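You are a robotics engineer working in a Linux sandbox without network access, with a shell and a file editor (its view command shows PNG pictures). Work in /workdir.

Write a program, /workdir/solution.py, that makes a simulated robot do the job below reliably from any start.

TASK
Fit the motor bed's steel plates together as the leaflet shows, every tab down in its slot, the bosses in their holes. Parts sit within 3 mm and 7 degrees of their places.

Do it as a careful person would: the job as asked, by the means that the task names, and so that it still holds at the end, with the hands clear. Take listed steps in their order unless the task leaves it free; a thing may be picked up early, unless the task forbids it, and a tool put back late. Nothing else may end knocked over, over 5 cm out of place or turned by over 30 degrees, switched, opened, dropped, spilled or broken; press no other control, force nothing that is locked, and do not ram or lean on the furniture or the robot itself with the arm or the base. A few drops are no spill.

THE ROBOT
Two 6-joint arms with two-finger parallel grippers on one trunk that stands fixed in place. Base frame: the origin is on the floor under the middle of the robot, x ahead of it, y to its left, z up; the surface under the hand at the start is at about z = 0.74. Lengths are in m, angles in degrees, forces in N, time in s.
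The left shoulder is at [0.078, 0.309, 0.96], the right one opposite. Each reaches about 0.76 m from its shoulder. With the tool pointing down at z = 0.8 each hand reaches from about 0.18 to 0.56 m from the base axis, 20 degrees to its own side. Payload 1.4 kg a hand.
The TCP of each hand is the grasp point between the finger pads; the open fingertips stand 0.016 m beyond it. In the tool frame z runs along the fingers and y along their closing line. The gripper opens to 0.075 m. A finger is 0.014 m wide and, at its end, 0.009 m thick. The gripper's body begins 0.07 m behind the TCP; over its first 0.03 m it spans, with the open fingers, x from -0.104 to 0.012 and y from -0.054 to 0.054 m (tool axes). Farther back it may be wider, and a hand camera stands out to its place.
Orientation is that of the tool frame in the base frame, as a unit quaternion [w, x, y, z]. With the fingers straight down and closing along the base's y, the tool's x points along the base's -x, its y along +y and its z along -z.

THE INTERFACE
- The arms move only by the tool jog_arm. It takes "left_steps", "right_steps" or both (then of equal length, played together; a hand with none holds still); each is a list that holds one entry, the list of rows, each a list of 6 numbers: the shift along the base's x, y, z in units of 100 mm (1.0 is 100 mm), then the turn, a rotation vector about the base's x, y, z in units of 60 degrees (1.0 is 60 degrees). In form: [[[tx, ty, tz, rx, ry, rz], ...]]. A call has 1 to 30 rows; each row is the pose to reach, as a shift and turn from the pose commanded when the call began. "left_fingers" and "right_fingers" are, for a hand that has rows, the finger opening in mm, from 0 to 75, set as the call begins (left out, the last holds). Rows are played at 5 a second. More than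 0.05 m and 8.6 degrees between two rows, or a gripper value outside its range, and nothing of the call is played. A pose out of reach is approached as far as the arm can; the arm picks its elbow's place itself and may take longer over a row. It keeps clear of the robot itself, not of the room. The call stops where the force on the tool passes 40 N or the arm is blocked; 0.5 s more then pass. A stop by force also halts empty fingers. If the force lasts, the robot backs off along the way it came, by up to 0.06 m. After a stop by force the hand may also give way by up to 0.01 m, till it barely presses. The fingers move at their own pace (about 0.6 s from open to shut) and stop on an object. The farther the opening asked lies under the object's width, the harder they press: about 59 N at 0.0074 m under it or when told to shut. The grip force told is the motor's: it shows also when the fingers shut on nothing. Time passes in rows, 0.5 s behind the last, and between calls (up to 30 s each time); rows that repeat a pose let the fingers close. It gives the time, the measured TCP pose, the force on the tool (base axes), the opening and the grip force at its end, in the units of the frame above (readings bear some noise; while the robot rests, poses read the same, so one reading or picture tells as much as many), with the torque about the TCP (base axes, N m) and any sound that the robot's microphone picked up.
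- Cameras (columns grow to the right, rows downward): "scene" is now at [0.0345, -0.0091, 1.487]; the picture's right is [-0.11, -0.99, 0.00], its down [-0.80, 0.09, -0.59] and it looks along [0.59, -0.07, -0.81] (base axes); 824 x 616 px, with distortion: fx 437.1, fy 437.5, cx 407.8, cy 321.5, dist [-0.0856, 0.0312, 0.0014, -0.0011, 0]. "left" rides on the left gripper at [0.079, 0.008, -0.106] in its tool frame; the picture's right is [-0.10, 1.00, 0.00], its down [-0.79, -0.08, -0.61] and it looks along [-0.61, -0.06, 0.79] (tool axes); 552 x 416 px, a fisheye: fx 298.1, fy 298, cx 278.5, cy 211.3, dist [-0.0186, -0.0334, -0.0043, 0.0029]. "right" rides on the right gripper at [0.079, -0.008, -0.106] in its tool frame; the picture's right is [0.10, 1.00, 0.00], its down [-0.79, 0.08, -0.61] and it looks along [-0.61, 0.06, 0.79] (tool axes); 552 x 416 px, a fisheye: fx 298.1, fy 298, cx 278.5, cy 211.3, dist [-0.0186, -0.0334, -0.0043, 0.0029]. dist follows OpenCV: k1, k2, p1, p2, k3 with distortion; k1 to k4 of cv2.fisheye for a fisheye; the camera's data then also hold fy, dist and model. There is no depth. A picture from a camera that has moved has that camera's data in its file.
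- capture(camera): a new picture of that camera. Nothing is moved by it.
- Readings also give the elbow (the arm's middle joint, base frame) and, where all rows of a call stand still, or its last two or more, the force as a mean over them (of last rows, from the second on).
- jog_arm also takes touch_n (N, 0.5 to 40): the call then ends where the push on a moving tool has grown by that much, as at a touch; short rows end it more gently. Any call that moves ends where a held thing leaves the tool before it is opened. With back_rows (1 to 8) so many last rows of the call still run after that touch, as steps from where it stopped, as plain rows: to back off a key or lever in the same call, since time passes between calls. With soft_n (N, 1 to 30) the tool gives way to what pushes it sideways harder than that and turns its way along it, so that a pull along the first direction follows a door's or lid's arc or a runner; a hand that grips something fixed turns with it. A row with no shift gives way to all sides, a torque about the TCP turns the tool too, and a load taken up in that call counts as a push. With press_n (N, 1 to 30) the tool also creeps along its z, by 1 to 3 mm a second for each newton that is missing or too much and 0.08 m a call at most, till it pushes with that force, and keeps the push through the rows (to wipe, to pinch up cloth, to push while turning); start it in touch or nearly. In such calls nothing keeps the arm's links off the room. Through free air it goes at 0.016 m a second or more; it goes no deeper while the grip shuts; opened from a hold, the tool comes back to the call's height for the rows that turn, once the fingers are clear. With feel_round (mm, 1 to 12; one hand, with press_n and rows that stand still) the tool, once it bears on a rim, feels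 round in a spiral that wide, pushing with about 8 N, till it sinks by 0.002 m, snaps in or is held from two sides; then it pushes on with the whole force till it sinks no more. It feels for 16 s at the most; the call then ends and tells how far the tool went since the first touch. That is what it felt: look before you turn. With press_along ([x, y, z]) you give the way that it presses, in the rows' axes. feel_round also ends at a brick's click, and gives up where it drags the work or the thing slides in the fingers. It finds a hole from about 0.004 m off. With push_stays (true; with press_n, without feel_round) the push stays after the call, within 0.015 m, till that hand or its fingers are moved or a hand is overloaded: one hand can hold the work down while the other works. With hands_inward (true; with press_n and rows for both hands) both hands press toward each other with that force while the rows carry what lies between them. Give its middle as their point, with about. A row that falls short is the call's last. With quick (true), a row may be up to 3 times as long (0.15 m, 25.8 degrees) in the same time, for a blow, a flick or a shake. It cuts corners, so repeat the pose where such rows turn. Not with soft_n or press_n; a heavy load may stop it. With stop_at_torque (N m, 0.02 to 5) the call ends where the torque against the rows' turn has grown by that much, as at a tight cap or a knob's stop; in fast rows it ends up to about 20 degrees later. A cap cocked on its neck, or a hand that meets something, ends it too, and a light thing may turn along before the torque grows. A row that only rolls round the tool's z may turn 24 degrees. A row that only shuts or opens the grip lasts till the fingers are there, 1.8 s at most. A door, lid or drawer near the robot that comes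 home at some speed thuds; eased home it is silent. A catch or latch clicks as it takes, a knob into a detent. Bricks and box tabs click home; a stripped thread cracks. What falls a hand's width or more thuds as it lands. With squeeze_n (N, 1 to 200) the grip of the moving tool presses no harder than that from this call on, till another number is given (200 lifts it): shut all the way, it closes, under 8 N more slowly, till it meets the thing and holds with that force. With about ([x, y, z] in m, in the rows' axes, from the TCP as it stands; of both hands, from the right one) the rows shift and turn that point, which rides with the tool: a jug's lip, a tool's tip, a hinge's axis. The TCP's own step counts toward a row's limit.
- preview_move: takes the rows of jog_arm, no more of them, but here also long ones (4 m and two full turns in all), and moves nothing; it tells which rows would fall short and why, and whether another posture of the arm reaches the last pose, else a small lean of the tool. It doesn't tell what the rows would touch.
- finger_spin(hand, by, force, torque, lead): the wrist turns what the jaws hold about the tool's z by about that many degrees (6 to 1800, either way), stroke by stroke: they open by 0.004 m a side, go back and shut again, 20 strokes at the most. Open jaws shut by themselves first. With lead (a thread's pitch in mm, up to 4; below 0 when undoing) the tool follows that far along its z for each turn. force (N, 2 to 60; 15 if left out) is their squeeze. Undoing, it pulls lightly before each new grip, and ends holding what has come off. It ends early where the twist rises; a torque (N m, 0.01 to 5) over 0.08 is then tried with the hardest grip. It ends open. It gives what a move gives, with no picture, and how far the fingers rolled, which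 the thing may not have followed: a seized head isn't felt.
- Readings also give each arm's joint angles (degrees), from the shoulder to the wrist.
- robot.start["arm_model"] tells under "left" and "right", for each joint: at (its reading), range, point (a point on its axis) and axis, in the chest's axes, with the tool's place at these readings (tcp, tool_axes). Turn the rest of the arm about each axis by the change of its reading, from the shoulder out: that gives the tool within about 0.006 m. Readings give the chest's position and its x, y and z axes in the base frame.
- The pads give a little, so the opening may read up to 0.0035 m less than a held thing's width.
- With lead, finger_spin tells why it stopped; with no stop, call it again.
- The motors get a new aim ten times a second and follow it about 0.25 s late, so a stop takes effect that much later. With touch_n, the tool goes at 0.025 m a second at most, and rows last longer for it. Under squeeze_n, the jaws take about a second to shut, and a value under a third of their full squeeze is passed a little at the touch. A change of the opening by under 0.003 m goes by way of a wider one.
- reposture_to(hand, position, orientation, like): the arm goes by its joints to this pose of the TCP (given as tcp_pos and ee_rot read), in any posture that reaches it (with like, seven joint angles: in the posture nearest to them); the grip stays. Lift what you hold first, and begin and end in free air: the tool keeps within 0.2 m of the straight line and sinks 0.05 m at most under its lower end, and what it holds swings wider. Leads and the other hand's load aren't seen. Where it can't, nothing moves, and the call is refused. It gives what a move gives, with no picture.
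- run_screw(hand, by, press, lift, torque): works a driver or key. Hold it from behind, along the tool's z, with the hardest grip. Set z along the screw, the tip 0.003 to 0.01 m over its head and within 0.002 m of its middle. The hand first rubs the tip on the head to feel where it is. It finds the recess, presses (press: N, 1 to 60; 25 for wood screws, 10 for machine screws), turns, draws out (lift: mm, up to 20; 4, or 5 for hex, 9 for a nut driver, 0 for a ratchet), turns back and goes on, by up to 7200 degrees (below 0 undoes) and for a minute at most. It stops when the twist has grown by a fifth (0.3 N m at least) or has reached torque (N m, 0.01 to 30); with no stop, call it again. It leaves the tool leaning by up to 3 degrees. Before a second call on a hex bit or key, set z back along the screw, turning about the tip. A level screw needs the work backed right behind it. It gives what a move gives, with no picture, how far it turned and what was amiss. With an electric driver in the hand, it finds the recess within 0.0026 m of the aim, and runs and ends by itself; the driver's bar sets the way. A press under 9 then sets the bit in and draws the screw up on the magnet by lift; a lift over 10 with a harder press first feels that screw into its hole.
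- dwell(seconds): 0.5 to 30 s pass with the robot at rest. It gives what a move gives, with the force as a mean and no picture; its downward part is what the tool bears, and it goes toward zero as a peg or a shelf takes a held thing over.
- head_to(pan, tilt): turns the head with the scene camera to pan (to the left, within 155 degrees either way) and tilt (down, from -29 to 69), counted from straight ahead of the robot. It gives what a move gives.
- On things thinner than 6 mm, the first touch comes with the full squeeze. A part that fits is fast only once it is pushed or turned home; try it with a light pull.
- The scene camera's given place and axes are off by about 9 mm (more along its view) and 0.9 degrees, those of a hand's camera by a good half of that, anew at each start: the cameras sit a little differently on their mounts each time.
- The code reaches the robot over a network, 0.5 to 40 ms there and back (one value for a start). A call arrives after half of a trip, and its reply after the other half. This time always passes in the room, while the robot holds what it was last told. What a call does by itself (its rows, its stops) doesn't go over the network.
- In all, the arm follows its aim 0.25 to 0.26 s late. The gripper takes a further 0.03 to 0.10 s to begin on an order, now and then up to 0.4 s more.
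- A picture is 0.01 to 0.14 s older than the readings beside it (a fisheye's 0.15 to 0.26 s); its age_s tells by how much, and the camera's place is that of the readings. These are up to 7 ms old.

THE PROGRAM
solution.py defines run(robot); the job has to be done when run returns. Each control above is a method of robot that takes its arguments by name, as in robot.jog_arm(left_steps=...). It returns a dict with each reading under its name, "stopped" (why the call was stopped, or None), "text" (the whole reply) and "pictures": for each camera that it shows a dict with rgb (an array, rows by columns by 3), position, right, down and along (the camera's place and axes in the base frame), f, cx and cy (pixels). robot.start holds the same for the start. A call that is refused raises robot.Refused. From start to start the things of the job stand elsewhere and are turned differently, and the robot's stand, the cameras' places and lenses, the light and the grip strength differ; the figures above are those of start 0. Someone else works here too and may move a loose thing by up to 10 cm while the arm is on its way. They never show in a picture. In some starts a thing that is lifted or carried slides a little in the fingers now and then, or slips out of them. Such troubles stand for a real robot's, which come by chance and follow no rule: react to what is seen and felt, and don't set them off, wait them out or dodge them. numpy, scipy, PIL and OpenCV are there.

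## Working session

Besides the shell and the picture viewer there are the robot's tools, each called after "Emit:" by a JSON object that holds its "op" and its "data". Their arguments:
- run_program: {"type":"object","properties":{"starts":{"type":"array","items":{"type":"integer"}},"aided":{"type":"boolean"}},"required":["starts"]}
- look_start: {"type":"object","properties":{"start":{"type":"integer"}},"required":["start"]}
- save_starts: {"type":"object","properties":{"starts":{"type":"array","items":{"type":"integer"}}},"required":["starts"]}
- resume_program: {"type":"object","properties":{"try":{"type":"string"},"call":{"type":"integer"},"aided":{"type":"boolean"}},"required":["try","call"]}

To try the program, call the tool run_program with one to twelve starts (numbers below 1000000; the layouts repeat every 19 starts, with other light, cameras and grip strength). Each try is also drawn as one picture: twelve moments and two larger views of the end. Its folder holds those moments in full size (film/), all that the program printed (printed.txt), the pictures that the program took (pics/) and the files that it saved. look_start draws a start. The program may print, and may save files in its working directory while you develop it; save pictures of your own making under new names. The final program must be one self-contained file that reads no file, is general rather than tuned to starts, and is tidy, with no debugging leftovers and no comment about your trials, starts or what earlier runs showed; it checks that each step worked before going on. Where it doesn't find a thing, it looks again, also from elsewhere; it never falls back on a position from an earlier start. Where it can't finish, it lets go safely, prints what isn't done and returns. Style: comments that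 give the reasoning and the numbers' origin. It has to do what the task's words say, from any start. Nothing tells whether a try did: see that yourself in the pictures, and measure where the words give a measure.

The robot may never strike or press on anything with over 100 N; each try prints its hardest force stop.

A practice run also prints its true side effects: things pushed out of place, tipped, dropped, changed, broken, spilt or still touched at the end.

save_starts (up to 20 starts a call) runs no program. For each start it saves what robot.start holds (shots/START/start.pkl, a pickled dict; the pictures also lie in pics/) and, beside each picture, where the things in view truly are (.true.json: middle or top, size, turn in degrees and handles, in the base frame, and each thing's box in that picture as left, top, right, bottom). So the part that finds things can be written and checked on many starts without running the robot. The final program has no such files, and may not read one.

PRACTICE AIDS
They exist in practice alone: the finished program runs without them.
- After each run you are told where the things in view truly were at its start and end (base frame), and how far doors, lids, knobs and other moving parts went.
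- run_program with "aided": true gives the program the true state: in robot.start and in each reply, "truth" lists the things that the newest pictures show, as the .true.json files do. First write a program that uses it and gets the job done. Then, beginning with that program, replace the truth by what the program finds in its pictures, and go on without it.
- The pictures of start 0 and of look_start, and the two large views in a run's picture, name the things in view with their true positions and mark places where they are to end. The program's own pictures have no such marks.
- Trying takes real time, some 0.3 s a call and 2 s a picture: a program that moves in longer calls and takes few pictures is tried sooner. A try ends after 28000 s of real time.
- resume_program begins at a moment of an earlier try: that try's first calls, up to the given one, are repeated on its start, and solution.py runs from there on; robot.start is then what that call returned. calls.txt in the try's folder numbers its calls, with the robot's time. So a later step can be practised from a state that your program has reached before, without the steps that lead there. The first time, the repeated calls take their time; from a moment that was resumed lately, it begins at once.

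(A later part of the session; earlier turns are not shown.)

View /workdir/v/a.png

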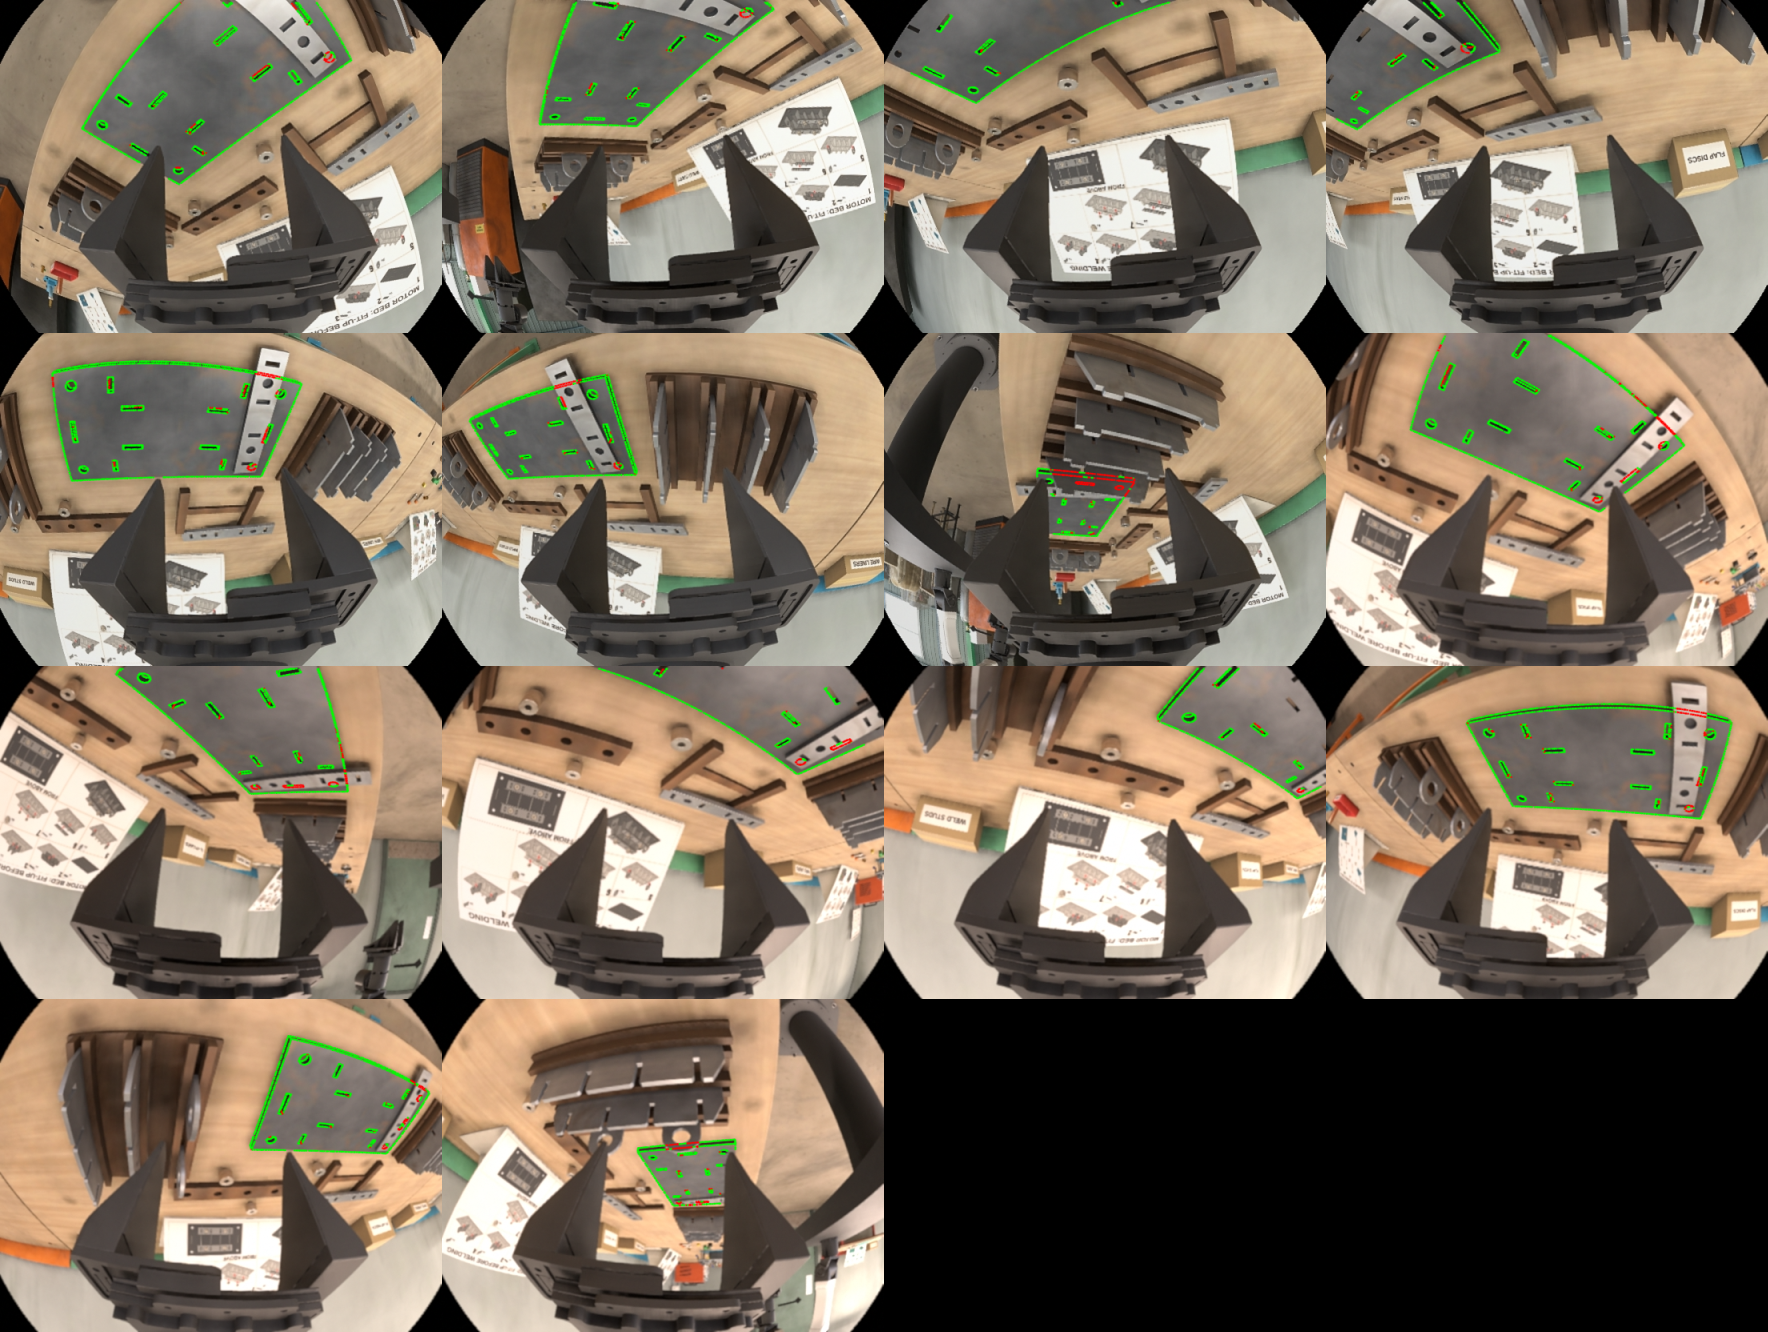

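```bash
cd /workdir && ls -la && wc -l src/*.py
```

```text
total 196
drwxr-xr-x  8 agent agent  4096 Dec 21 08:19 .
drwxr-xr-x 22 root  root   4096 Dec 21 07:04 ..
-rw-r--r--  1 agent agent   437 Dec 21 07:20 a2.py
-rw-r--r--  1 agent agent   233 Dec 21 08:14 build.py
-rw-r--r--  1 agent agent  4424 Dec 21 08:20 dev.py
-rw-r--r--  1 agent agent  1302 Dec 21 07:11 e1.py
-rw-r--r--  1 agent agent  1565 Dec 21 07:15 e2.py
-rw-r--r--  1 agent agent  3023 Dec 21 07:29 e3.py
-rw-r--r--  1 agent agent  2508 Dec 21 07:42 e4.py
-rw-r--r--  1 agent agent   543 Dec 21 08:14 e5.py
-rw-r--r--  1 agent agent   764 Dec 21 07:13 mont.py
drwxr-xr-x  2 agent agent  4096 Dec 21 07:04 pics
-rw-r--r--  1 agent agent   729 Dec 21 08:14 rec.py
-rw-r--r--  1 agent agent   905 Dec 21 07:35 rect.py
drwxr-xr-x 25 agent agent  4096 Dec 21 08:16 runs
drwxr-xr-x 21 agent agent  4096 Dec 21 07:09 shots
-rw-r--r--  1 agent agent 61241 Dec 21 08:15 solution.py
drwxr-xr-x  2 agent agent  4096 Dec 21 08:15 src
drwxr-xr-x  3 agent agent  4096 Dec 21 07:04 start0
-rw-r--r--  1 agent agent   516 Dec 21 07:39 t1.py
-rw-r--r--  1 agent agent   768 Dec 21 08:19 t10.py
-rw-r--r--  1 agent agent   789 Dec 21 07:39 t2.py
-rw-r--r--  1 agent agent  1113 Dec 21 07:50 t3.py
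-rw-r--r--  1 agent agent   539 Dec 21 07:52 t4.py
-rw-r--r--  1 agent agent  2504 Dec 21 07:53 t5.py
-rw-r--r--  1 agent agent   992 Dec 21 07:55 t6.py
-rw-r--r--  1 agent agent   761 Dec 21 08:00 t7.py
-rw-r--r--  1 agent agent  3429 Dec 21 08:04 t8.py
-rw-r--r--  1 agent agent  1158 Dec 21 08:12 t9.py
drwxr-xr-x  2 agent agent  4096 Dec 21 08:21 v
-rw-r--r--  1 agent agent  1701 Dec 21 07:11 xbase.py
-rw-r--r--  1 agent agent  1601 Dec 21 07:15 xkin.py
-rw-r--r--  1 agent agent  1626 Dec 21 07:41 xkin2.py
  116 src/a_math.py
  209 src/b_shapes.py
  324 src/c_vision.py
  175 src/d_arm_model.py
  141 src/e_arm.py
  189 src/f_bench.py
 1154 total
```

```bash
cd /workdir && cat src/a_math.py src/b_shapes.py
```

```text
import itertools

import cv2
import numpy as np
from scipy.ndimage import distance_transform_edt

MM = 0.001
DEG = np.pi / 180
TABLE = 0.74                      # height of the bench top, from the task
HANDS = ("left", "right")
EX, EY, EZ = np.eye(3)


# --------------------------------------------------------------------------------------
# Poses are 4x4 matrices; a small change of pose is six numbers (shift, rotation vector).
# --------------------------------------------------------------------------------------

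def rotation(vector):
    return cv2.Rodrigues(np.asarray(vector, float))[0]


def rotation_vector(matrix):
    skew = np.array([matrix[2, 1] - matrix[1, 2], matrix[0, 2] - matrix[2, 0], matrix[1, 0] - matrix[0, 1]]) / 2
    sine, cosine = np.linalg.norm(skew), (np.trace(matrix) - 1) / 2
    if cosine < -0.99:            # near a half turn the skew part says nothing
        return cv2.Rodrigues(np.ascontiguousarray(matrix))[0].ravel()
    return skew * (np.arctan2(sine, cosine) / sine if sine > 1e-12 else 1.0)


def pose(position=(0, 0, 0), axes=None):
    out = np.eye(4)
    out[:3, 3] = position
    if axes is not None:
        out[:3, :3] = axes
    return out


def shift(x=0.0, y=0.0, z=0.0):
    return pose((x, y, z))


def turn(axis, degrees):
    return pose(axes=rotation(np.asarray(axis) * degrees * DEG))


def inverse(t):
    return pose(-t[:3, :3].T @ t[:3, 3], t[:3, :3].T)


def from_six(six):
    return pose(six[:3], rotation(six[3:]))


def to_six(t):
    return np.r_[t[:3, 3], rotation_vector(t[:3, :3])]


def difference(a, b):
    """Shift and turn, in the axes both are given in, that lead from pose b to pose a."""
    return np.r_[a[:3, 3] - b[:3, 3], rotation_vector(a[:3, :3] @ b[:3, :3].T)]


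def moved(t, six):
    """The opposite of difference: pose t shifted, and turned about its own origin."""
    return pose(t[:3, 3] + six[:3], rotation(six[3:]) @ t[:3, :3])


def about(point, change):
    """The motion that applies `change` with `point` as its origin."""
    return pose(point) @ change @ pose(-np.asarray(point))


def apply(t, points):
    return points @ t[:3, :3].T + t[:3, 3]


def unit(v):
    return v / np.maximum(np.linalg.norm(v, axis=-1, keepdims=True), 1e-12)


def cross(a, b):
    """np.cross without its overhead."""
    return np.stack([a[..., 1] * b[..., 2] - a[..., 2] * b[..., 1],
                     a[..., 2] * b[..., 0] - a[..., 0] * b[..., 2],
                     a[..., 0] * b[..., 1] - a[..., 1] * b[..., 0]], -1)


def angle_between(a, b):
    """In degrees."""
    return np.arccos(np.clip(np.dot(unit(a), unit(b)), -1, 1)) / DEG


def orthonormal(axes):
    u, _, vt = np.linalg.svd(axes)
    return u @ vt


def from_quaternion(q):
    w, v = q[0], np.asarray(q[1:], float)
    return rotation(unit(v) * 2 * np.arctan2(np.linalg.norm(v), w))


def to_quaternion(axes):
    v = rotation_vector(axes)
    half = np.linalg.norm(v) / 2
    return [float(np.cos(half)), *(float(c) for c in unit(v) * np.sin(half))]


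def heading(v):
    return np.arctan2(v[1], v[0]) / DEG


def spreads(shift_mm, turn_deg):
    """Six standard deviations from one or three of each kind; 0 means that it cannot move that way."""
    return np.r_[np.broadcast_to(shift_mm, 3) * MM, np.broadcast_to(turn_deg, 3) * DEG]


# --------------------------------------------------------------------------------------
# Shapes. Everything on the bench is made of prisms: an outline with holes, drawn out.
# --------------------------------------------------------------------------------------

class Prism:
    """Outline and holes in mm, drawn out from low to high along z or (for plates on edge) along y."""
    CELL = 0.5 * MM
    RIM = 0.03                    # distances to the outline are tabled this far around it

    def __init__(self, outline, low, high, holes=(), along="z"):
        self.axes = np.eye(3) if along == "z" else np.array([EX, EZ, -EY])
        self.low, self.high = low * MM, high * MM
        self.loops = [self._wound(outline, 1)] + [self._wound(hole, -1) for hole in holes]
        self.box = np.array([[*self.loops[0].min(0), self.low], [*self.loops[0].max(0), self.high]])
        self.corner = self.box[0, :2] - self.RIM
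        size = np.ceil((self.box[1, :2] + self.RIM - self.corner) / self.CELL).astype(int)
        solid = np.zeros(size[::-1], np.uint8)
        cv2.fillPoly(solid, [np.round((loop - self.corner) / self.CELL * 16).astype(np.int32) for loop in self.loops],
                     1, shift=4)
        self.volume = solid.sum() * self.CELL ** 2 * (self.high - self.low)
        self.table = ((distance_transform_edt(solid == 0) - np.maximum(distance_transform_edt(solid) - 1, 0))
                      * self.CELL).astype(np.float32)

    @staticmethod
    def _wound(loop, sense):
        """Wound so that the material lies to the left."""
        loop = np.array(loop, float) * MM
        area = np.sum(loop[:, 0] * np.roll(loop[:, 1], -1) - loop[:, 1] * np.roll(loop[:, 0], -1))
        return loop if area * sense > 0 else loop[::-1]

    def _outline_distance(self, flat):
        cell = np.rint((flat - self.corner) / self.CELL).astype(int)
        return self.table[np.clip(cell[..., 1], 0, self.table.shape[0] - 1),
                          np.clip(cell[..., 0], 0, self.table.shape[1] - 1)]

    def distance(self, points):
        """From the surface, negative inside; never told as more than about RIM sideways."""
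        local = points @ self.axes.T
        side = self._outline_distance(local[..., :2])
        face = np.maximum(self.low - local[..., 2], local[..., 2] - self.high)
        return np.minimum(np.maximum(side, face), 0) + np.hypot(np.maximum(side, 0), np.maximum(face, 0))

    def hides(self, eye, points):
        """Which of the lines from the eye to the points pass through the prism."""
        eye, rays = self.axes @ eye, (points - eye) @ self.axes.T
        rays[np.abs(rays) < 1e-9] = 1e-9
        near, far = (self.box[0] + 0.1 * MM - eye) / rays, (self.box[1] - 0.1 * MM - eye) / rays
        enter = np.maximum(np.minimum(near, far).max(1), 0)
        leave = np.minimum(np.maximum(near, far).min(1), 1)
        hidden = enter < leave
        if hidden.any():
            along = enter[hidden, None] + (leave - enter)[hidden, None] * np.linspace(0.02, 0.98, 9)
            inside = self._outline_distance(eye[:2] + along[..., None] * rays[hidden, None, :2]) < -0.2 * MM
            hidden[hidden] = inside.any(1)
        return hidden

    def edges(self):
        """Each edge as its two ends, the normals of its two faces, and whether it is a sharp one."""
        out = []
        for loop in self.loops:
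            ahead = unit(np.roll(loop, -1, 0) - loop)
            outward = np.c_[ahead[:, 1], -ahead[:, 0], np.zeros(len(loop))]
            for i, (a, b) in enumerate(zip(loop, np.roll(loop, -1, 0))):
                out.append(([*a, self.high], [*b, self.high], EZ, outward[i], True))
                out.append(([*a, self.low], [*b, self.low], -EZ, outward[i], True))
                out.append(([*a, self.low], [*a, self.high], outward[i - 1], outward[i],
                            outward[i - 1] @ outward[i] < np.cos(50 * DEG)))
        return [(*(np.array(v) @ self.axes for v in edge[:4]), edge[4]) for edge in out]


class Shape:
    """Prisms (or bare lines, in mm), with points strewn along their edges for the cameras to look for."""

    def __init__(self, name, prisms, spacing=1.0 * MM, lines=()):
        self.name, self.prisms, self.spacing = name, prisms, spacing
        edges = [edge for prism in prisms for edge in prism.edges()]
        edges += [(a * MM, b * MM, EX, -EX, True) for line in lines for a, b in zip(line, line[1:])]
        rows = []
        for number, (a, b, first, second, sharp) in enumerate(edges):
            length = np.linalg.norm(b - a)
            count = max(1, round(length / spacing))
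            for t in (np.arange(count) + 0.5) / count:
                rows.append([*(a + t * (b - a)), *((b - a) / length), *first, *second, sharp, number])
        rows = np.array(rows)
        # Where two prisms meet, an edge may lie buried in the other one.
        rows = rows[self.distance(rows[:, :3] + 0.6 * MM * (rows[:, 6:9] + rows[:, 9:12])) > 0]
        self.points, self.tangents, self.first, self.second = (rows[:, i:i + 3] for i in (0, 3, 6, 9))
        self.sharp, self.edge = rows[:, 12] > 0, rows[:, 13].astype(int)
        # Golden-ratio ranks: the points under any rank are spread evenly, so far things can be thinned out.
        order = np.lexsort((np.arange(len(rows)), np.round(self.first @ [1, 2, 3], 3) * self.sharp))
        self.rank = np.empty(len(rows))
        self.rank[order] = np.arange(len(rows)) * 0.6180339887 % 1
        self.probes = self.points[self.rank < spacing / (4 * MM)]   # enough to feel for collisions
        self.box = np.array([self.points.min(0), self.points.max(0)])
        self.middle = self.box.mean(0)
        self.mass = 7850 * sum(prism.volume for prism in prisms)    # if it is of steel
        self.radius = np.linalg.norm(self.points - self.middle, axis=1).max()

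    def distance(self, points):
        return np.min([np.ones(len(points))] + [prism.distance(points) for prism in self.prisms], 0)

    def hides(self, eye, points):
        return np.any([np.zeros(len(points), bool)] + [prism.hides(eye, points) for prism in self.prisms], 0)


def rectangle(x, y, length, width):
    return [(x + a * length / 2, y + b * width / 2) for a, b in ((-1, -1), (1, -1), (1, 1), (-1, 1))]


def circle(x, y, diameter, corners=24):
    angles = np.arange(corners) * 2 * np.pi / corners
    return np.c_[x + diameter / 2 * np.cos(angles), y + diameter / 2 * np.sin(angles)]


def both_ways(*values):
    return [sign * value for value in values for sign in (-1, 1)]


def plate(name, half, holes=()):
    """A 5 mm plate on edge, from the half of its outline at x > 0; z = 0 is its shoulder on the sole plate."""
    outline = list(half) + [(-x, z) for x, z in half[::-1]]
    return Shape(name, [Prism(outline, -2.5, 2.5, holes, along="y")])


def tab(x, width, root, tip):
    """Outline of a tab, from smaller to larger x."""
    cut = tip - np.sign(tip - root)
    return [(x - width / 2, root), (x - width / 2, cut), (x - width / 2 + 1, tip),
            (x + width / 2 - 1, tip), (x + width / 2, cut), (x + width / 2, root)]


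def notch(x, mouth, bottom):
    """Outline of a 6 mm notch with 2 mm lead-ins, from smaller to larger x."""
    lead = mouth + 2 * np.sign(bottom - mouth)
    return [(x - 5, mouth), (x - 3, lead), (x - 3, bottom), (x + 3, bottom), (x + 3, lead), (x + 5, mouth)]


def stand(name, length, width, grooves):
    """A board with a pair of battens for each groove."""
    battens = [Prism(rectangle(0, y + side, length - 6, 8), 8, 26) for y in grooves for side in (-8, 8)]
    return Shape(name, [Prism(rectangle(0, 0, length, width), 0, 8)] + battens, 1.5 * MM)


# All sizes in mm, measured on close pictures of the parts.
SOLE = Shape("sole plate", [Prism(
    rectangle(0, 0, 164, 290), -8, 0,
    [rectangle(x, y, 5.8, 24.8) for x in both_ways(28) for y in both_ways(50)]
    + [rectangle(x, y, 18.8, 5.8) for x in both_ways(58) for y in both_ways(75)]
    + [rectangle(0, y, 30.8, 5.8) for y in both_ways(125)]
    + [circle(x, y, 13) for x in both_ways(62) for y in both_ways(122)])])
LONG_RIB = plate("long rib", tab(50, 24, 0, -7.4) + [(100, 0), (100, 31), (87, 56)]
                 + notch(75, 56, 27.7)[::-1] + notch(25, 56, 27.7)[::-1])
MIDDLE_RIB = plate("square middle rib", notch(28, 0, 28.3) + [(62, 0), (62, 56)] + tab(46, 16, 56, 62.5)[::-1])
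END_RIB = plate("sloped end rib", notch(28, 0, 28.3) + tab(58, 18, 0, -7.4) + [(78, 0), (78, 20), (62, 56)]
                + tab(46, 16, 56, 62.5)[::-1])
EYE = plate("lifting eye", [(15, -7.4), (15, 0), (24, 0)]
            + [(24 * np.cos(a * DEG), 32 + 24 * np.sin(a * DEG)) for a in range(0, 90, 12)], [circle(0, 33, 22.6)])
RAIL = Shape("top rail", [Prism(
    rectangle(0, 0, 186, 34), -3.5, 3.5,
    [rectangle(x, 0, 6.4, 17.2) for x in both_ways(25, 75)] + [circle(x, 0, 12.8) for x in both_ways(50)])])
BOSS = Shape("round boss", [Prism(circle(0, 0, 21.6, 32), -8, 8, [circle(0, 0, 8, 16)]),
                            Prism(circle(0, 0, 12), -14.5, -8)], 0.8 * MM)
LONG_STAND = stand("long plate stand", 220, 150, (-55, 0, 55))
SHORT_STAND = stand("short plate stand", 170, 196, both_ways(26, 78))
REST = Shape("rail rest", [Prism(rectangle(0, y, 116, 14), 0, 14) for y in both_ways(64)]
             + [Prism(rectangle(0, 0, 14, 114), 0, 5)], 1.5 * MM)
BLOCK = Shape("boss block", [Prism(rectangle(0, 0, 40, 200), 0, 12, [circle(0, y, 13.6) for y in both_ways(26, 78)])])


class Thing:
    """A shape at a place."""

    def __init__(self, shape, place):
        self.shape, self.pose = shape, place

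    @property
    def middle(self):
        return apply(self.pose, self.shape.middle)

    @property
    def probes(self):
        return apply(self.pose, self.shape.probes)

    def nearest(self, points, limit):
        """Distance to the nearest of the points, negative if one is inside, `limit` at most."""
        local = (points - self.pose[:3, 3]) @ self.pose[:3, :3]
        local = local[np.all((local > self.shape.box[0] - limit) & (local < self.shape.box[1] + limit), 1)]
        return min(limit, self.shape.distance(local).min()) if len(local) else limit


class Obstacles:
    """The bench top, the things on it, and a wall at the back that stands for the leaflet and the boxes."""
    FAR = 25 * MM                 # any larger clearance is told as this

    def __init__(self, things, wall=np.inf, floor=TABLE):
        self.things, self.wall, self.floor = list(things), wall, floor
        self.probes = [thing.probes for thing in self.things]
        self.low, self.high = (np.array([end(p, 0) for p in self.probes]).reshape(-1, 3) for end in (np.min, np.max))

    def clearance(self, movers):
        least = self.FAR
        for mover in movers:
            probes = mover.probes
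            low, high = probes.min(0), probes.max(0)
            least = min(least, low[2] - self.floor, self.wall - high[0])
            for i in np.flatnonzero(np.all((self.low < high + least + 3 * MM) & (self.high > low - least - 3 * MM), 1)):
                least = min(least, self.things[i].nearest(probes, max(least, 0)), mover.nearest(self.probes[i], max(least, 0)))
        return least
```

```bash
cd /workdir && cat src/c_vision.py
```

```text
# --------------------------------------------------------------------------------------
# Seeing: a shape's edges are drawn into a picture and slid onto the edges found there.
# --------------------------------------------------------------------------------------

class View:
    """A picture, its lens, and where the camera is believed to be."""

    def __init__(self, picture):
        self.rgb = np.asarray(picture["rgb"])
        self.focal = np.array([picture["f"], picture.get("fy", picture["f"])])
        self.centre = np.array([picture["cx"], picture["cy"]])
        self.dist = np.array(picture.get("dist", np.zeros(5)))
        self.fisheye = picture.get("model") == "fisheye"
        self.told = pose(picture["position"], orthonormal(np.c_[picture["right"], picture["down"], picture["along"]]))
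        self.pose = self.told.copy()
        self.size = np.array(self.rgb.shape[1::-1])
        self.image = cv2.GaussianBlur(self.rgb.astype(np.float32), (0, 0), 0.6)
        self.image *= 130 / np.clip(np.median(self.image), 60, 200)   # so that contrasts compare between cameras
        self.usable = np.zeros(self.rgb.shape[:2], np.uint8)
        self.usable[3:-3, 3:-3] = 1
        if self.fisheye:          # the lens's circle ends about 280 px from the middle
            rows, columns = np.indices(self.usable.shape)
            self.usable[np.hypot(columns - self.centre[0], rows - self.centre[1]) > 0.92 * self.focal[0]] = 0
        self.blockers = []        # parts of the robot that stood in the way
        self._contrast = {}

    @property
    def eye(self):
        return self.pose[:3, 3]

    def project(self, points):
        return self.project_local((points - self.eye) @ self.pose[:3, :3])

    def project_local(self, local):
        k = self.dist
        if self.fisheye:
            radius = np.maximum(np.hypot(local[..., 0], local[..., 1]), 1e-9)
            angle = np.arctan2(radius, local[..., 2])
            a2 = np.minimum(angle * angle, 1.5)
            flat = local[..., :2] * (angle * (1 + a2 * (k[0] + a2 * (k[1] + a2 * (k[2] + a2 * k[3])))) / radius)[..., None]
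        else:
            depth = np.maximum(local[..., 2], 1e-3)
            x, y = local[..., 0] / depth, local[..., 1] / depth
            r2 = np.minimum(x * x + y * y, 3)
            scale = 1 + r2 * (k[0] + r2 * (k[1] + r2 * k[4]))
            flat = np.stack([x * scale + 2 * k[2] * x * y + k[3] * (r2 + 2 * x * x),
                             y * scale + 2 * k[3] * x * y + k[2] * (r2 + 2 * y * y)], -1)
        return flat * self.focal + self.centre

    def rays(self, pixels):
        """Directions, in the room's axes, in which these pixels look."""
        pixels = np.asarray(pixels, float)
        flat = (pixels - self.centre) / self.focal
        for _ in range(12):
            radius = np.maximum(np.linalg.norm(flat, axis=-1, keepdims=True), 1e-9)
            local = (np.concatenate([flat / radius * np.sin(radius), np.cos(radius)], -1) if self.fisheye
                     else np.concatenate([flat, np.ones_like(radius)], -1))
            flat = flat + (pixels - self.project_local(local)) / self.focal
        return unit(local) @ self.pose[:3, :3].T

    def on_level(self, pixels, height):
        rays = self.rays(pixels)
        return self.eye + rays * ((height - self.eye[2]) / np.minimum(rays[..., 2:], -1e-3))

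    def shows(self, pixels):
        at = np.clip(np.rint(pixels).astype(int), 0, self.size - 1)
        return self.usable[at[..., 1], at[..., 0]] > 0

    def blank(self, outline, margin):
        """Leave out what lies behind this outline (points in the camera's frame), and `margin` px around it."""
        corners = [np.rint(self.project_local(outline)).astype(np.int32)]
        cv2.fillPoly(self.usable, corners, 0)
        cv2.polylines(self.usable, corners, True, 0, 2 * margin + 1)

    def contrast(self, slack):
        """For eight directions, how clearly an edge runs that way within `slack` px of each pixel (0 to 1)."""
        if not self._contrast:
            gx, gy = (cv2.Sobel(self.image, cv2.CV_32F, *d, ksize=3, scale=1 / 8) for d in ((1, 0), (0, 1)))
            xx, xy, yy = (cv2.transform(a * b, np.full((1, 3), 1 / 3)) for a, b in ((gx, gx), (gx, gy), (gy, gy)))
            self._contrast["raw"] = []
            for a in np.arange(8) * np.pi / 8:
                c, s = np.float32(np.cos(a)), np.float32(np.sin(a))
                across = c * c * xx + 2 * c * s * xy + s * s * yy
                sharp = np.maximum(across - 2 * (xx + yy - across), 0)
                self._contrast["raw"].append(sharp / (sharp + np.float32(36)))
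        if slack not in self._contrast:
            # In clutter everything matches a little, so take off what is usual in the neighbourhood.
            self._contrast[slack] = np.array(
                [np.where(self.usable, cv2.GaussianBlur(m, (0, 0), slack) - 0.7 * cv2.blur(m, (int(8 * slack) + 5,) * 2), 0)
                 for m in self._contrast["raw"]], np.float32) * (1 + slack / 2)
        return self._contrast[slack]


class Edges:
    """The edge points of some things that one view should show, about `gap` pixels apart."""

    def __init__(self, view, things, others=(), gap=3.0):
        self.view = view
        parts = []
        for number, thing in enumerate(things):
            shape, eye = thing.shape, apply(inverse(thing.pose), view.eye)
            sight = eye - shape.points
            reach = np.linalg.norm(sight, axis=1)
            sight /= reach[:, None]
            first, second = np.sum(sight * shape.first, 1) > 0, np.sum(sight * shape.second, 1) > 0
            end_on = np.sqrt(np.maximum(1 - np.sum(sight * shape.tangents, 1) ** 2, 0))
            keep = np.where(shape.sharp, first | second, first != second) & (end_on > 0.25)
            keep &= shape.rank < shape.spacing * end_on * view.focal[0] / reach / gap
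            index = np.flatnonzero(keep)
            index = index[view.shows(view.project(apply(thing.pose, shape.points[index])))]
            lifted = shape.points[index] + 0.2 * MM * (shape.first[index] + shape.second[index]) + 0.5 * MM * sight[index]
            parts.append(np.c_[apply(thing.pose, shape.points[index]), shape.tangents[index] @ thing.pose[:3, :3].T,
                               apply(thing.pose, lifted), np.full(len(index), number), index,
                               (first != second)[index], shape.edge[index] + 10000 * number])
        rows = np.vstack(parts)
        for thing in {id(t): t for t in (*things, *others, *view.blockers)}.values():
            rays, middle = rows[:, 6:9] - view.eye, thing.middle - view.eye
            close = np.flatnonzero(np.linalg.norm(cross(unit(rays), middle), axis=1) < thing.shape.radius)
            if len(close):
                back = inverse(thing.pose)
                rows = np.delete(rows, close[thing.shape.hides(apply(back, view.eye), apply(back, rows[close, 6:9]))], 0)
        self.points, self.tangents = rows[:, :3], rows[:, 3:6]
        self.owner, self.index, self.edge = (rows[:, i].astype(int) for i in (9, 10, 12))
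        self.outline = rows[:, 11] > 0

    def __len__(self):
        return len(self.points)

    def draw(self, motion):
        """Pixels and their normals after the things have made this motion."""
        points = apply(motion, self.points)
        pixels = self.view.project(points)
        along = unit(self.view.project(points + 1e-4 * self.tangents @ motion[:3, :3].T) - pixels)
        return points, pixels, np.c_[-along[:, 1], along[:, 0]]

    def look(self, pixels, normals, reach):
        """The colour steps along each normal: where they are (px) and how clear (0 to 1)."""
        steps = np.arange(-reach - 1.5, reach + 1.6, 0.5)
        along = np.c_[normals[:, 1], -normals[:, 0]]
        profile = 0
        for side in (-1.3, 0, 1.3):
            grid = ((pixels + side * along)[:, None] + steps[:, None] * normals[:, None]).astype(np.float32)
            profile = profile + cv2.remap(self.view.image, grid, None, cv2.INTER_LINEAR, borderMode=cv2.BORDER_REPLICATE) / 3
        slope = np.sqrt(np.mean((profile[:, 2:] - profile[:, :-2]) ** 2, 2))
        before, here, after = slope[:, :-2], slope[:, 1:-1], slope[:, 2:]
        peak = (here > before) & (here >= after)
        where = steps[2:-2] + 0.25 * (before - after) / np.minimum(before - 2 * here + after, -1e-6) * peak
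        return where, peak * here ** 2 / (here ** 2 + 3.5 ** 2) * (0.5 + 0.5 * here / (slope.max(1, keepdims=True) + 1e-6))


class Fit:
    """Result of fitting: the motion that the things have to make, how well they then match, how sure it is."""

    def __init__(self, motion, six, matched, covariance, sets):
        self.motion, self.six, self.covariance, self.sets = motion, six, covariance, sets
        self.each = matched
        self.count = len(matched)
        self.support = float(matched.mean()) if len(matched) else 0.0
        self.evidence = float(matched.sum())


def fit(views, things, frame, spread, others=(), reach=(4, 2.5, 1.5, 1.0), start=None, gap=3.0):
    """Move the things as one body onto the edges in the views.

    The motion is a shift and turn in `frame`, expected to be within `spread`. Each round looks a shorter
    way (`reach`, px) for an edge, and takes all edges in reach by their clearness and nearness.
    """
    back, free = inverse(frame), spread > 0
    six = np.zeros(6) if start is None else np.array(start, float)
    covariance, sets, matched = np.diag(spread ** 2), [], np.zeros(0)
    for number, width in enumerate(reach):
        if number in (0, 2):      # what is hidden changes as the things move
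            base = frame @ from_six(six) @ back
            placed = [Thing(t.shape, base @ t.pose) for t in things]
            rest = [t for t in others if t not in things]
            sets = [s for s in (Edges(view, placed, rest, gap) for view in views) if len(s)]
            base = inverse(base)
        if not sets:
            break
        found = []
        for edges in sets:
            here = frame @ from_six(six)
            points, pixels, normals = edges.draw(here @ back @ base)
            arms = points - here[:3, 3]
            pull = np.stack([np.sum((edges.view.project(points + 1e-5 * axis) - pixels) * normals, 1) / 1e-5
                             for axis in np.eye(3)], 1)
            found.append((np.c_[pull @ frame[:3, :3], cross(arms, pull) @ frame[:3, :3]],
                          *edges.look(pixels, normals, np.ceil(2 * width))))
        slopes, where, clear = (np.vstack(column) for column in zip(*found))
        step = np.zeros(6)
        for _ in range(4):
            miss = where - (slopes @ step)[:, None]
            weights = clear * np.exp(-0.5 * (miss / (0.6 * width)) ** 2)
            total = weights.sum(1)
            aim = (weights * where).sum(1) / (total + 1e-9)
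            # Neighbouring points err alike, so each counts as if it were good to 1.2 px at best.
            trust = total / (total + 0.15) * np.minimum(clear.max(1) + 0.2, 1) / max(1.2, 0.8 * width) ** 2
            matrix = (slopes.T * trust @ slopes)[np.ix_(free, free)] + np.diag(spread[free] ** -2.0)
            step[free] = np.linalg.solve(matrix, (slopes.T @ (trust * aim))[free] - six[free] / spread[free] ** 2)
        covariance[np.ix_(free, free)] = np.linalg.inv(matrix)
        matched = (clear * np.exp(-0.5 * ((where - (slopes @ step)[:, None]) / 0.8) ** 2)).max(1)
        six = np.r_[six[:3] + step[:3], rotation_vector(rotation(step[3:]) @ rotation(six[3:]))]
    return Fit(frame @ from_six(six) @ back, six, matched, covariance, sets)


def grid(step, *half_widths):
    """All offsets on a grid, with one column for each half width."""
    axes = [np.arange(-round(h / step), round(h / step) + 1) * step for h in half_widths]
    return np.stack(np.meshgrid(*axes, indexing="ij"), -1).reshape(-1, len(axes))


def scan(sets, motions, offsets, slack, keep=3, apart=8 * MM, most=160):
    """Try every motion with every offset on sets of Edges; the best few motions, no two nearer than `apart`."""
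    sets = [edges for edges in sets if len(edges)]
    hits = []
    for motion in motions if sets else ():
        score = np.zeros(len(offsets), np.float32)
        for edges in sets:
            view, stride = edges.view, 1 + len(edges) // most
            points, _, normals = (column[::stride] for column in edges.draw(motion))
            direction = np.rint(np.arctan2(normals[:, 1], normals[:, 0]) / (np.pi / 8)).astype(int) % 8
            local = ((points - view.eye) @ view.pose[:3, :3]).astype(np.float32)
            local = local + (offsets @ view.pose[:3, :3]).astype(np.float32)[:, None]
            at = np.clip(np.rint(view.project_local(local)).astype(int), 0, view.size - 1)
            score += view.contrast(slack)[direction, at[..., 1], at[..., 0]].sum(1) * stride
        for _ in range(keep):
            best = score.argmax()
            hits.append((float(score[best]), pose(offsets[best]) @ motion))
            score[np.linalg.norm(offsets - offsets[best], axis=1) < apart] = -np.inf
    kept = []
    for _, motion in sorted(hits, key=lambda hit: -hit[0]):
        probe = sets[0].points[::1 + len(sets[0]) // 12]
        if all(np.linalg.norm(apply(motion, probe) - apply(other, probe), axis=1).max() > apart for other in kept):
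            kept.append(motion)
            if len(kept) == keep:
                break
    return kept


def best_fit(views, things, frame, spread, others, motions, **options):
    """The best of the fits that start from each of the motions."""
    fits = [fit(views, things, frame, spread, others, start=to_six(inverse(frame) @ motion @ frame), **options)
            for motion in motions or [np.eye(4)]]
    return max(fits, key=lambda result: result.evidence)


class EdgeMap:
    """The edges of several views, drawn onto level planes over the bench.

    A level edge falls on the same cells from every view only in the plane at its true height, so it adds up there.
    Each cell holds the edge's clearness times the cosine and sine of twice its direction; clutter averages out.
    """
    CELL, STEP = 1.5 * MM, 4 * MM
    CORNER, SIZE = np.array([0.16, -0.66]), (512, 880)

    def __init__(self, views):
        self.views, self.levels = views, {}

    def level(self, number):
        if number not in self.levels:
            cells = np.indices(np.array(self.SIZE) // 8).transpose(1, 2, 0) * 8 + 3.5
            points = np.dstack([self.CORNER + cells * self.CELL, np.full(cells.shape[:2], TABLE + number * self.STEP)])
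            total, count = np.zeros((2, *self.SIZE), np.float32), np.zeros(self.SIZE, np.float32)
            for view in self.views:
                sight = points - view.eye
                pixels = view.project(points)
                pixels[unit(sight) @ view.pose[:3, 2] < 0.3] = -1000
                pixels = cv2.resize(pixels.astype(np.float32), self.SIZE[::-1])
                # Pixels to a cell, along the foreshortened way: coarse views count less.
                detail = view.focal[0] * self.CELL * np.abs(sight[..., 2]) / np.sum(sight ** 2, 2)
                weight = cv2.resize(np.minimum(detail, 1).astype(np.float32), self.SIZE[::-1])
                weight *= cv2.erode(cv2.remap(view.usable, pixels, None, cv2.INTER_NEAREST), np.ones((3, 3)))
                image = cv2.remap(view.image, pixels, None, cv2.INTER_LINEAR)
                gy, gx = (cv2.Sobel(image, cv2.CV_32F, *d, ksize=3, scale=1 / 8) for d in ((1, 0), (0, 1)))
                xx, xy, yy = (cv2.transform(a * b, np.full((1, 3), 1 / 3)) for a, b in ((gx, gx), (gx, gy), (gy, gy)))
                scale = weight / (xx + yy + 36)
                total += [(yy - xx) * scale, -2 * xy * scale]
                count += weight
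            self.levels[number] = np.array([cv2.GaussianBlur(part / (count + 0.3), (0, 0), 0.8) for part in total])
        return self.levels[number]

    def match(self, points, tangents, low, high):
        """The mean clearness of edges at these points, for each shift of them between the cells low and high."""
        score = np.zeros(high - low, np.float32)
        twice = 2 * np.arctan2(tangents[:, 1], tangents[:, 0])
        for cell, number, angle in zip(np.rint(points[:, :2] / self.CELL).astype(int),
                                       np.rint((points[:, 2] - TABLE) / self.STEP).astype(int), twice):
            first, last = np.maximum(low + cell, 0), np.minimum(high + cell, self.SIZE)
            if np.all(last > first):
                part = score[tuple(map(slice, first - low - cell, last - low - cell))]
                for plane, share in zip(self.level(number), (np.cos(angle), np.sin(angle))):
                    part += plane[tuple(map(slice, first, last))] * np.float32(share)
        return score / len(points)

    def find(self, points, tangents, poses, keep, apart, region=None):
        """Where on the bench these edges, in one of the poses about the origin, match best: (score, pose) pairs."""
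        low, high = np.zeros(2, int), np.array(self.SIZE)
        if region is not None:
            low, high = (np.clip(np.rint((np.array(end) - self.CORNER) / self.CELL).astype(int), 0, self.SIZE) for end in region)
        best, which = np.full(high - low, -1.0, np.float32), np.zeros(high - low, int)
        for number, start in enumerate(poses):
            score = self.match(apply(start, points), tangents @ start[:3, :3].T, low, high)
            which[score > best] = number
            best = np.maximum(best, score)
        found = []
        for _ in range(keep):
            cell = np.unravel_index(best.argmax(), best.shape)
            found.append((float(best[cell]), shift(*(self.CORNER + (low + cell) * self.CELL)) @ poses[which[cell]]))
            cv2.circle(best, (int(cell[1]), int(cell[0])), round(apart / self.CELL), -1.0, -1)
        return found


def top_edges(things, most):
    """Points and tangents on the rims of the things' upward faces."""
    rows = []
    for thing in things:
        shape, up = thing.shape, thing.pose[2, :3]
        on_top = shape.sharp & (np.maximum(shape.first @ up, shape.second @ up) > 0.9)
        rows.append(np.c_[apply(thing.pose, shape.points), shape.tangents @ thing.pose[:3, :3].T,
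                          shape.rank / shape.spacing][on_top])
    rows = np.vstack(rows)
    rows = rows[np.argsort(rows[:, 6])[:most]]
    return rows[:, :3], rows[:, 3:6]
```

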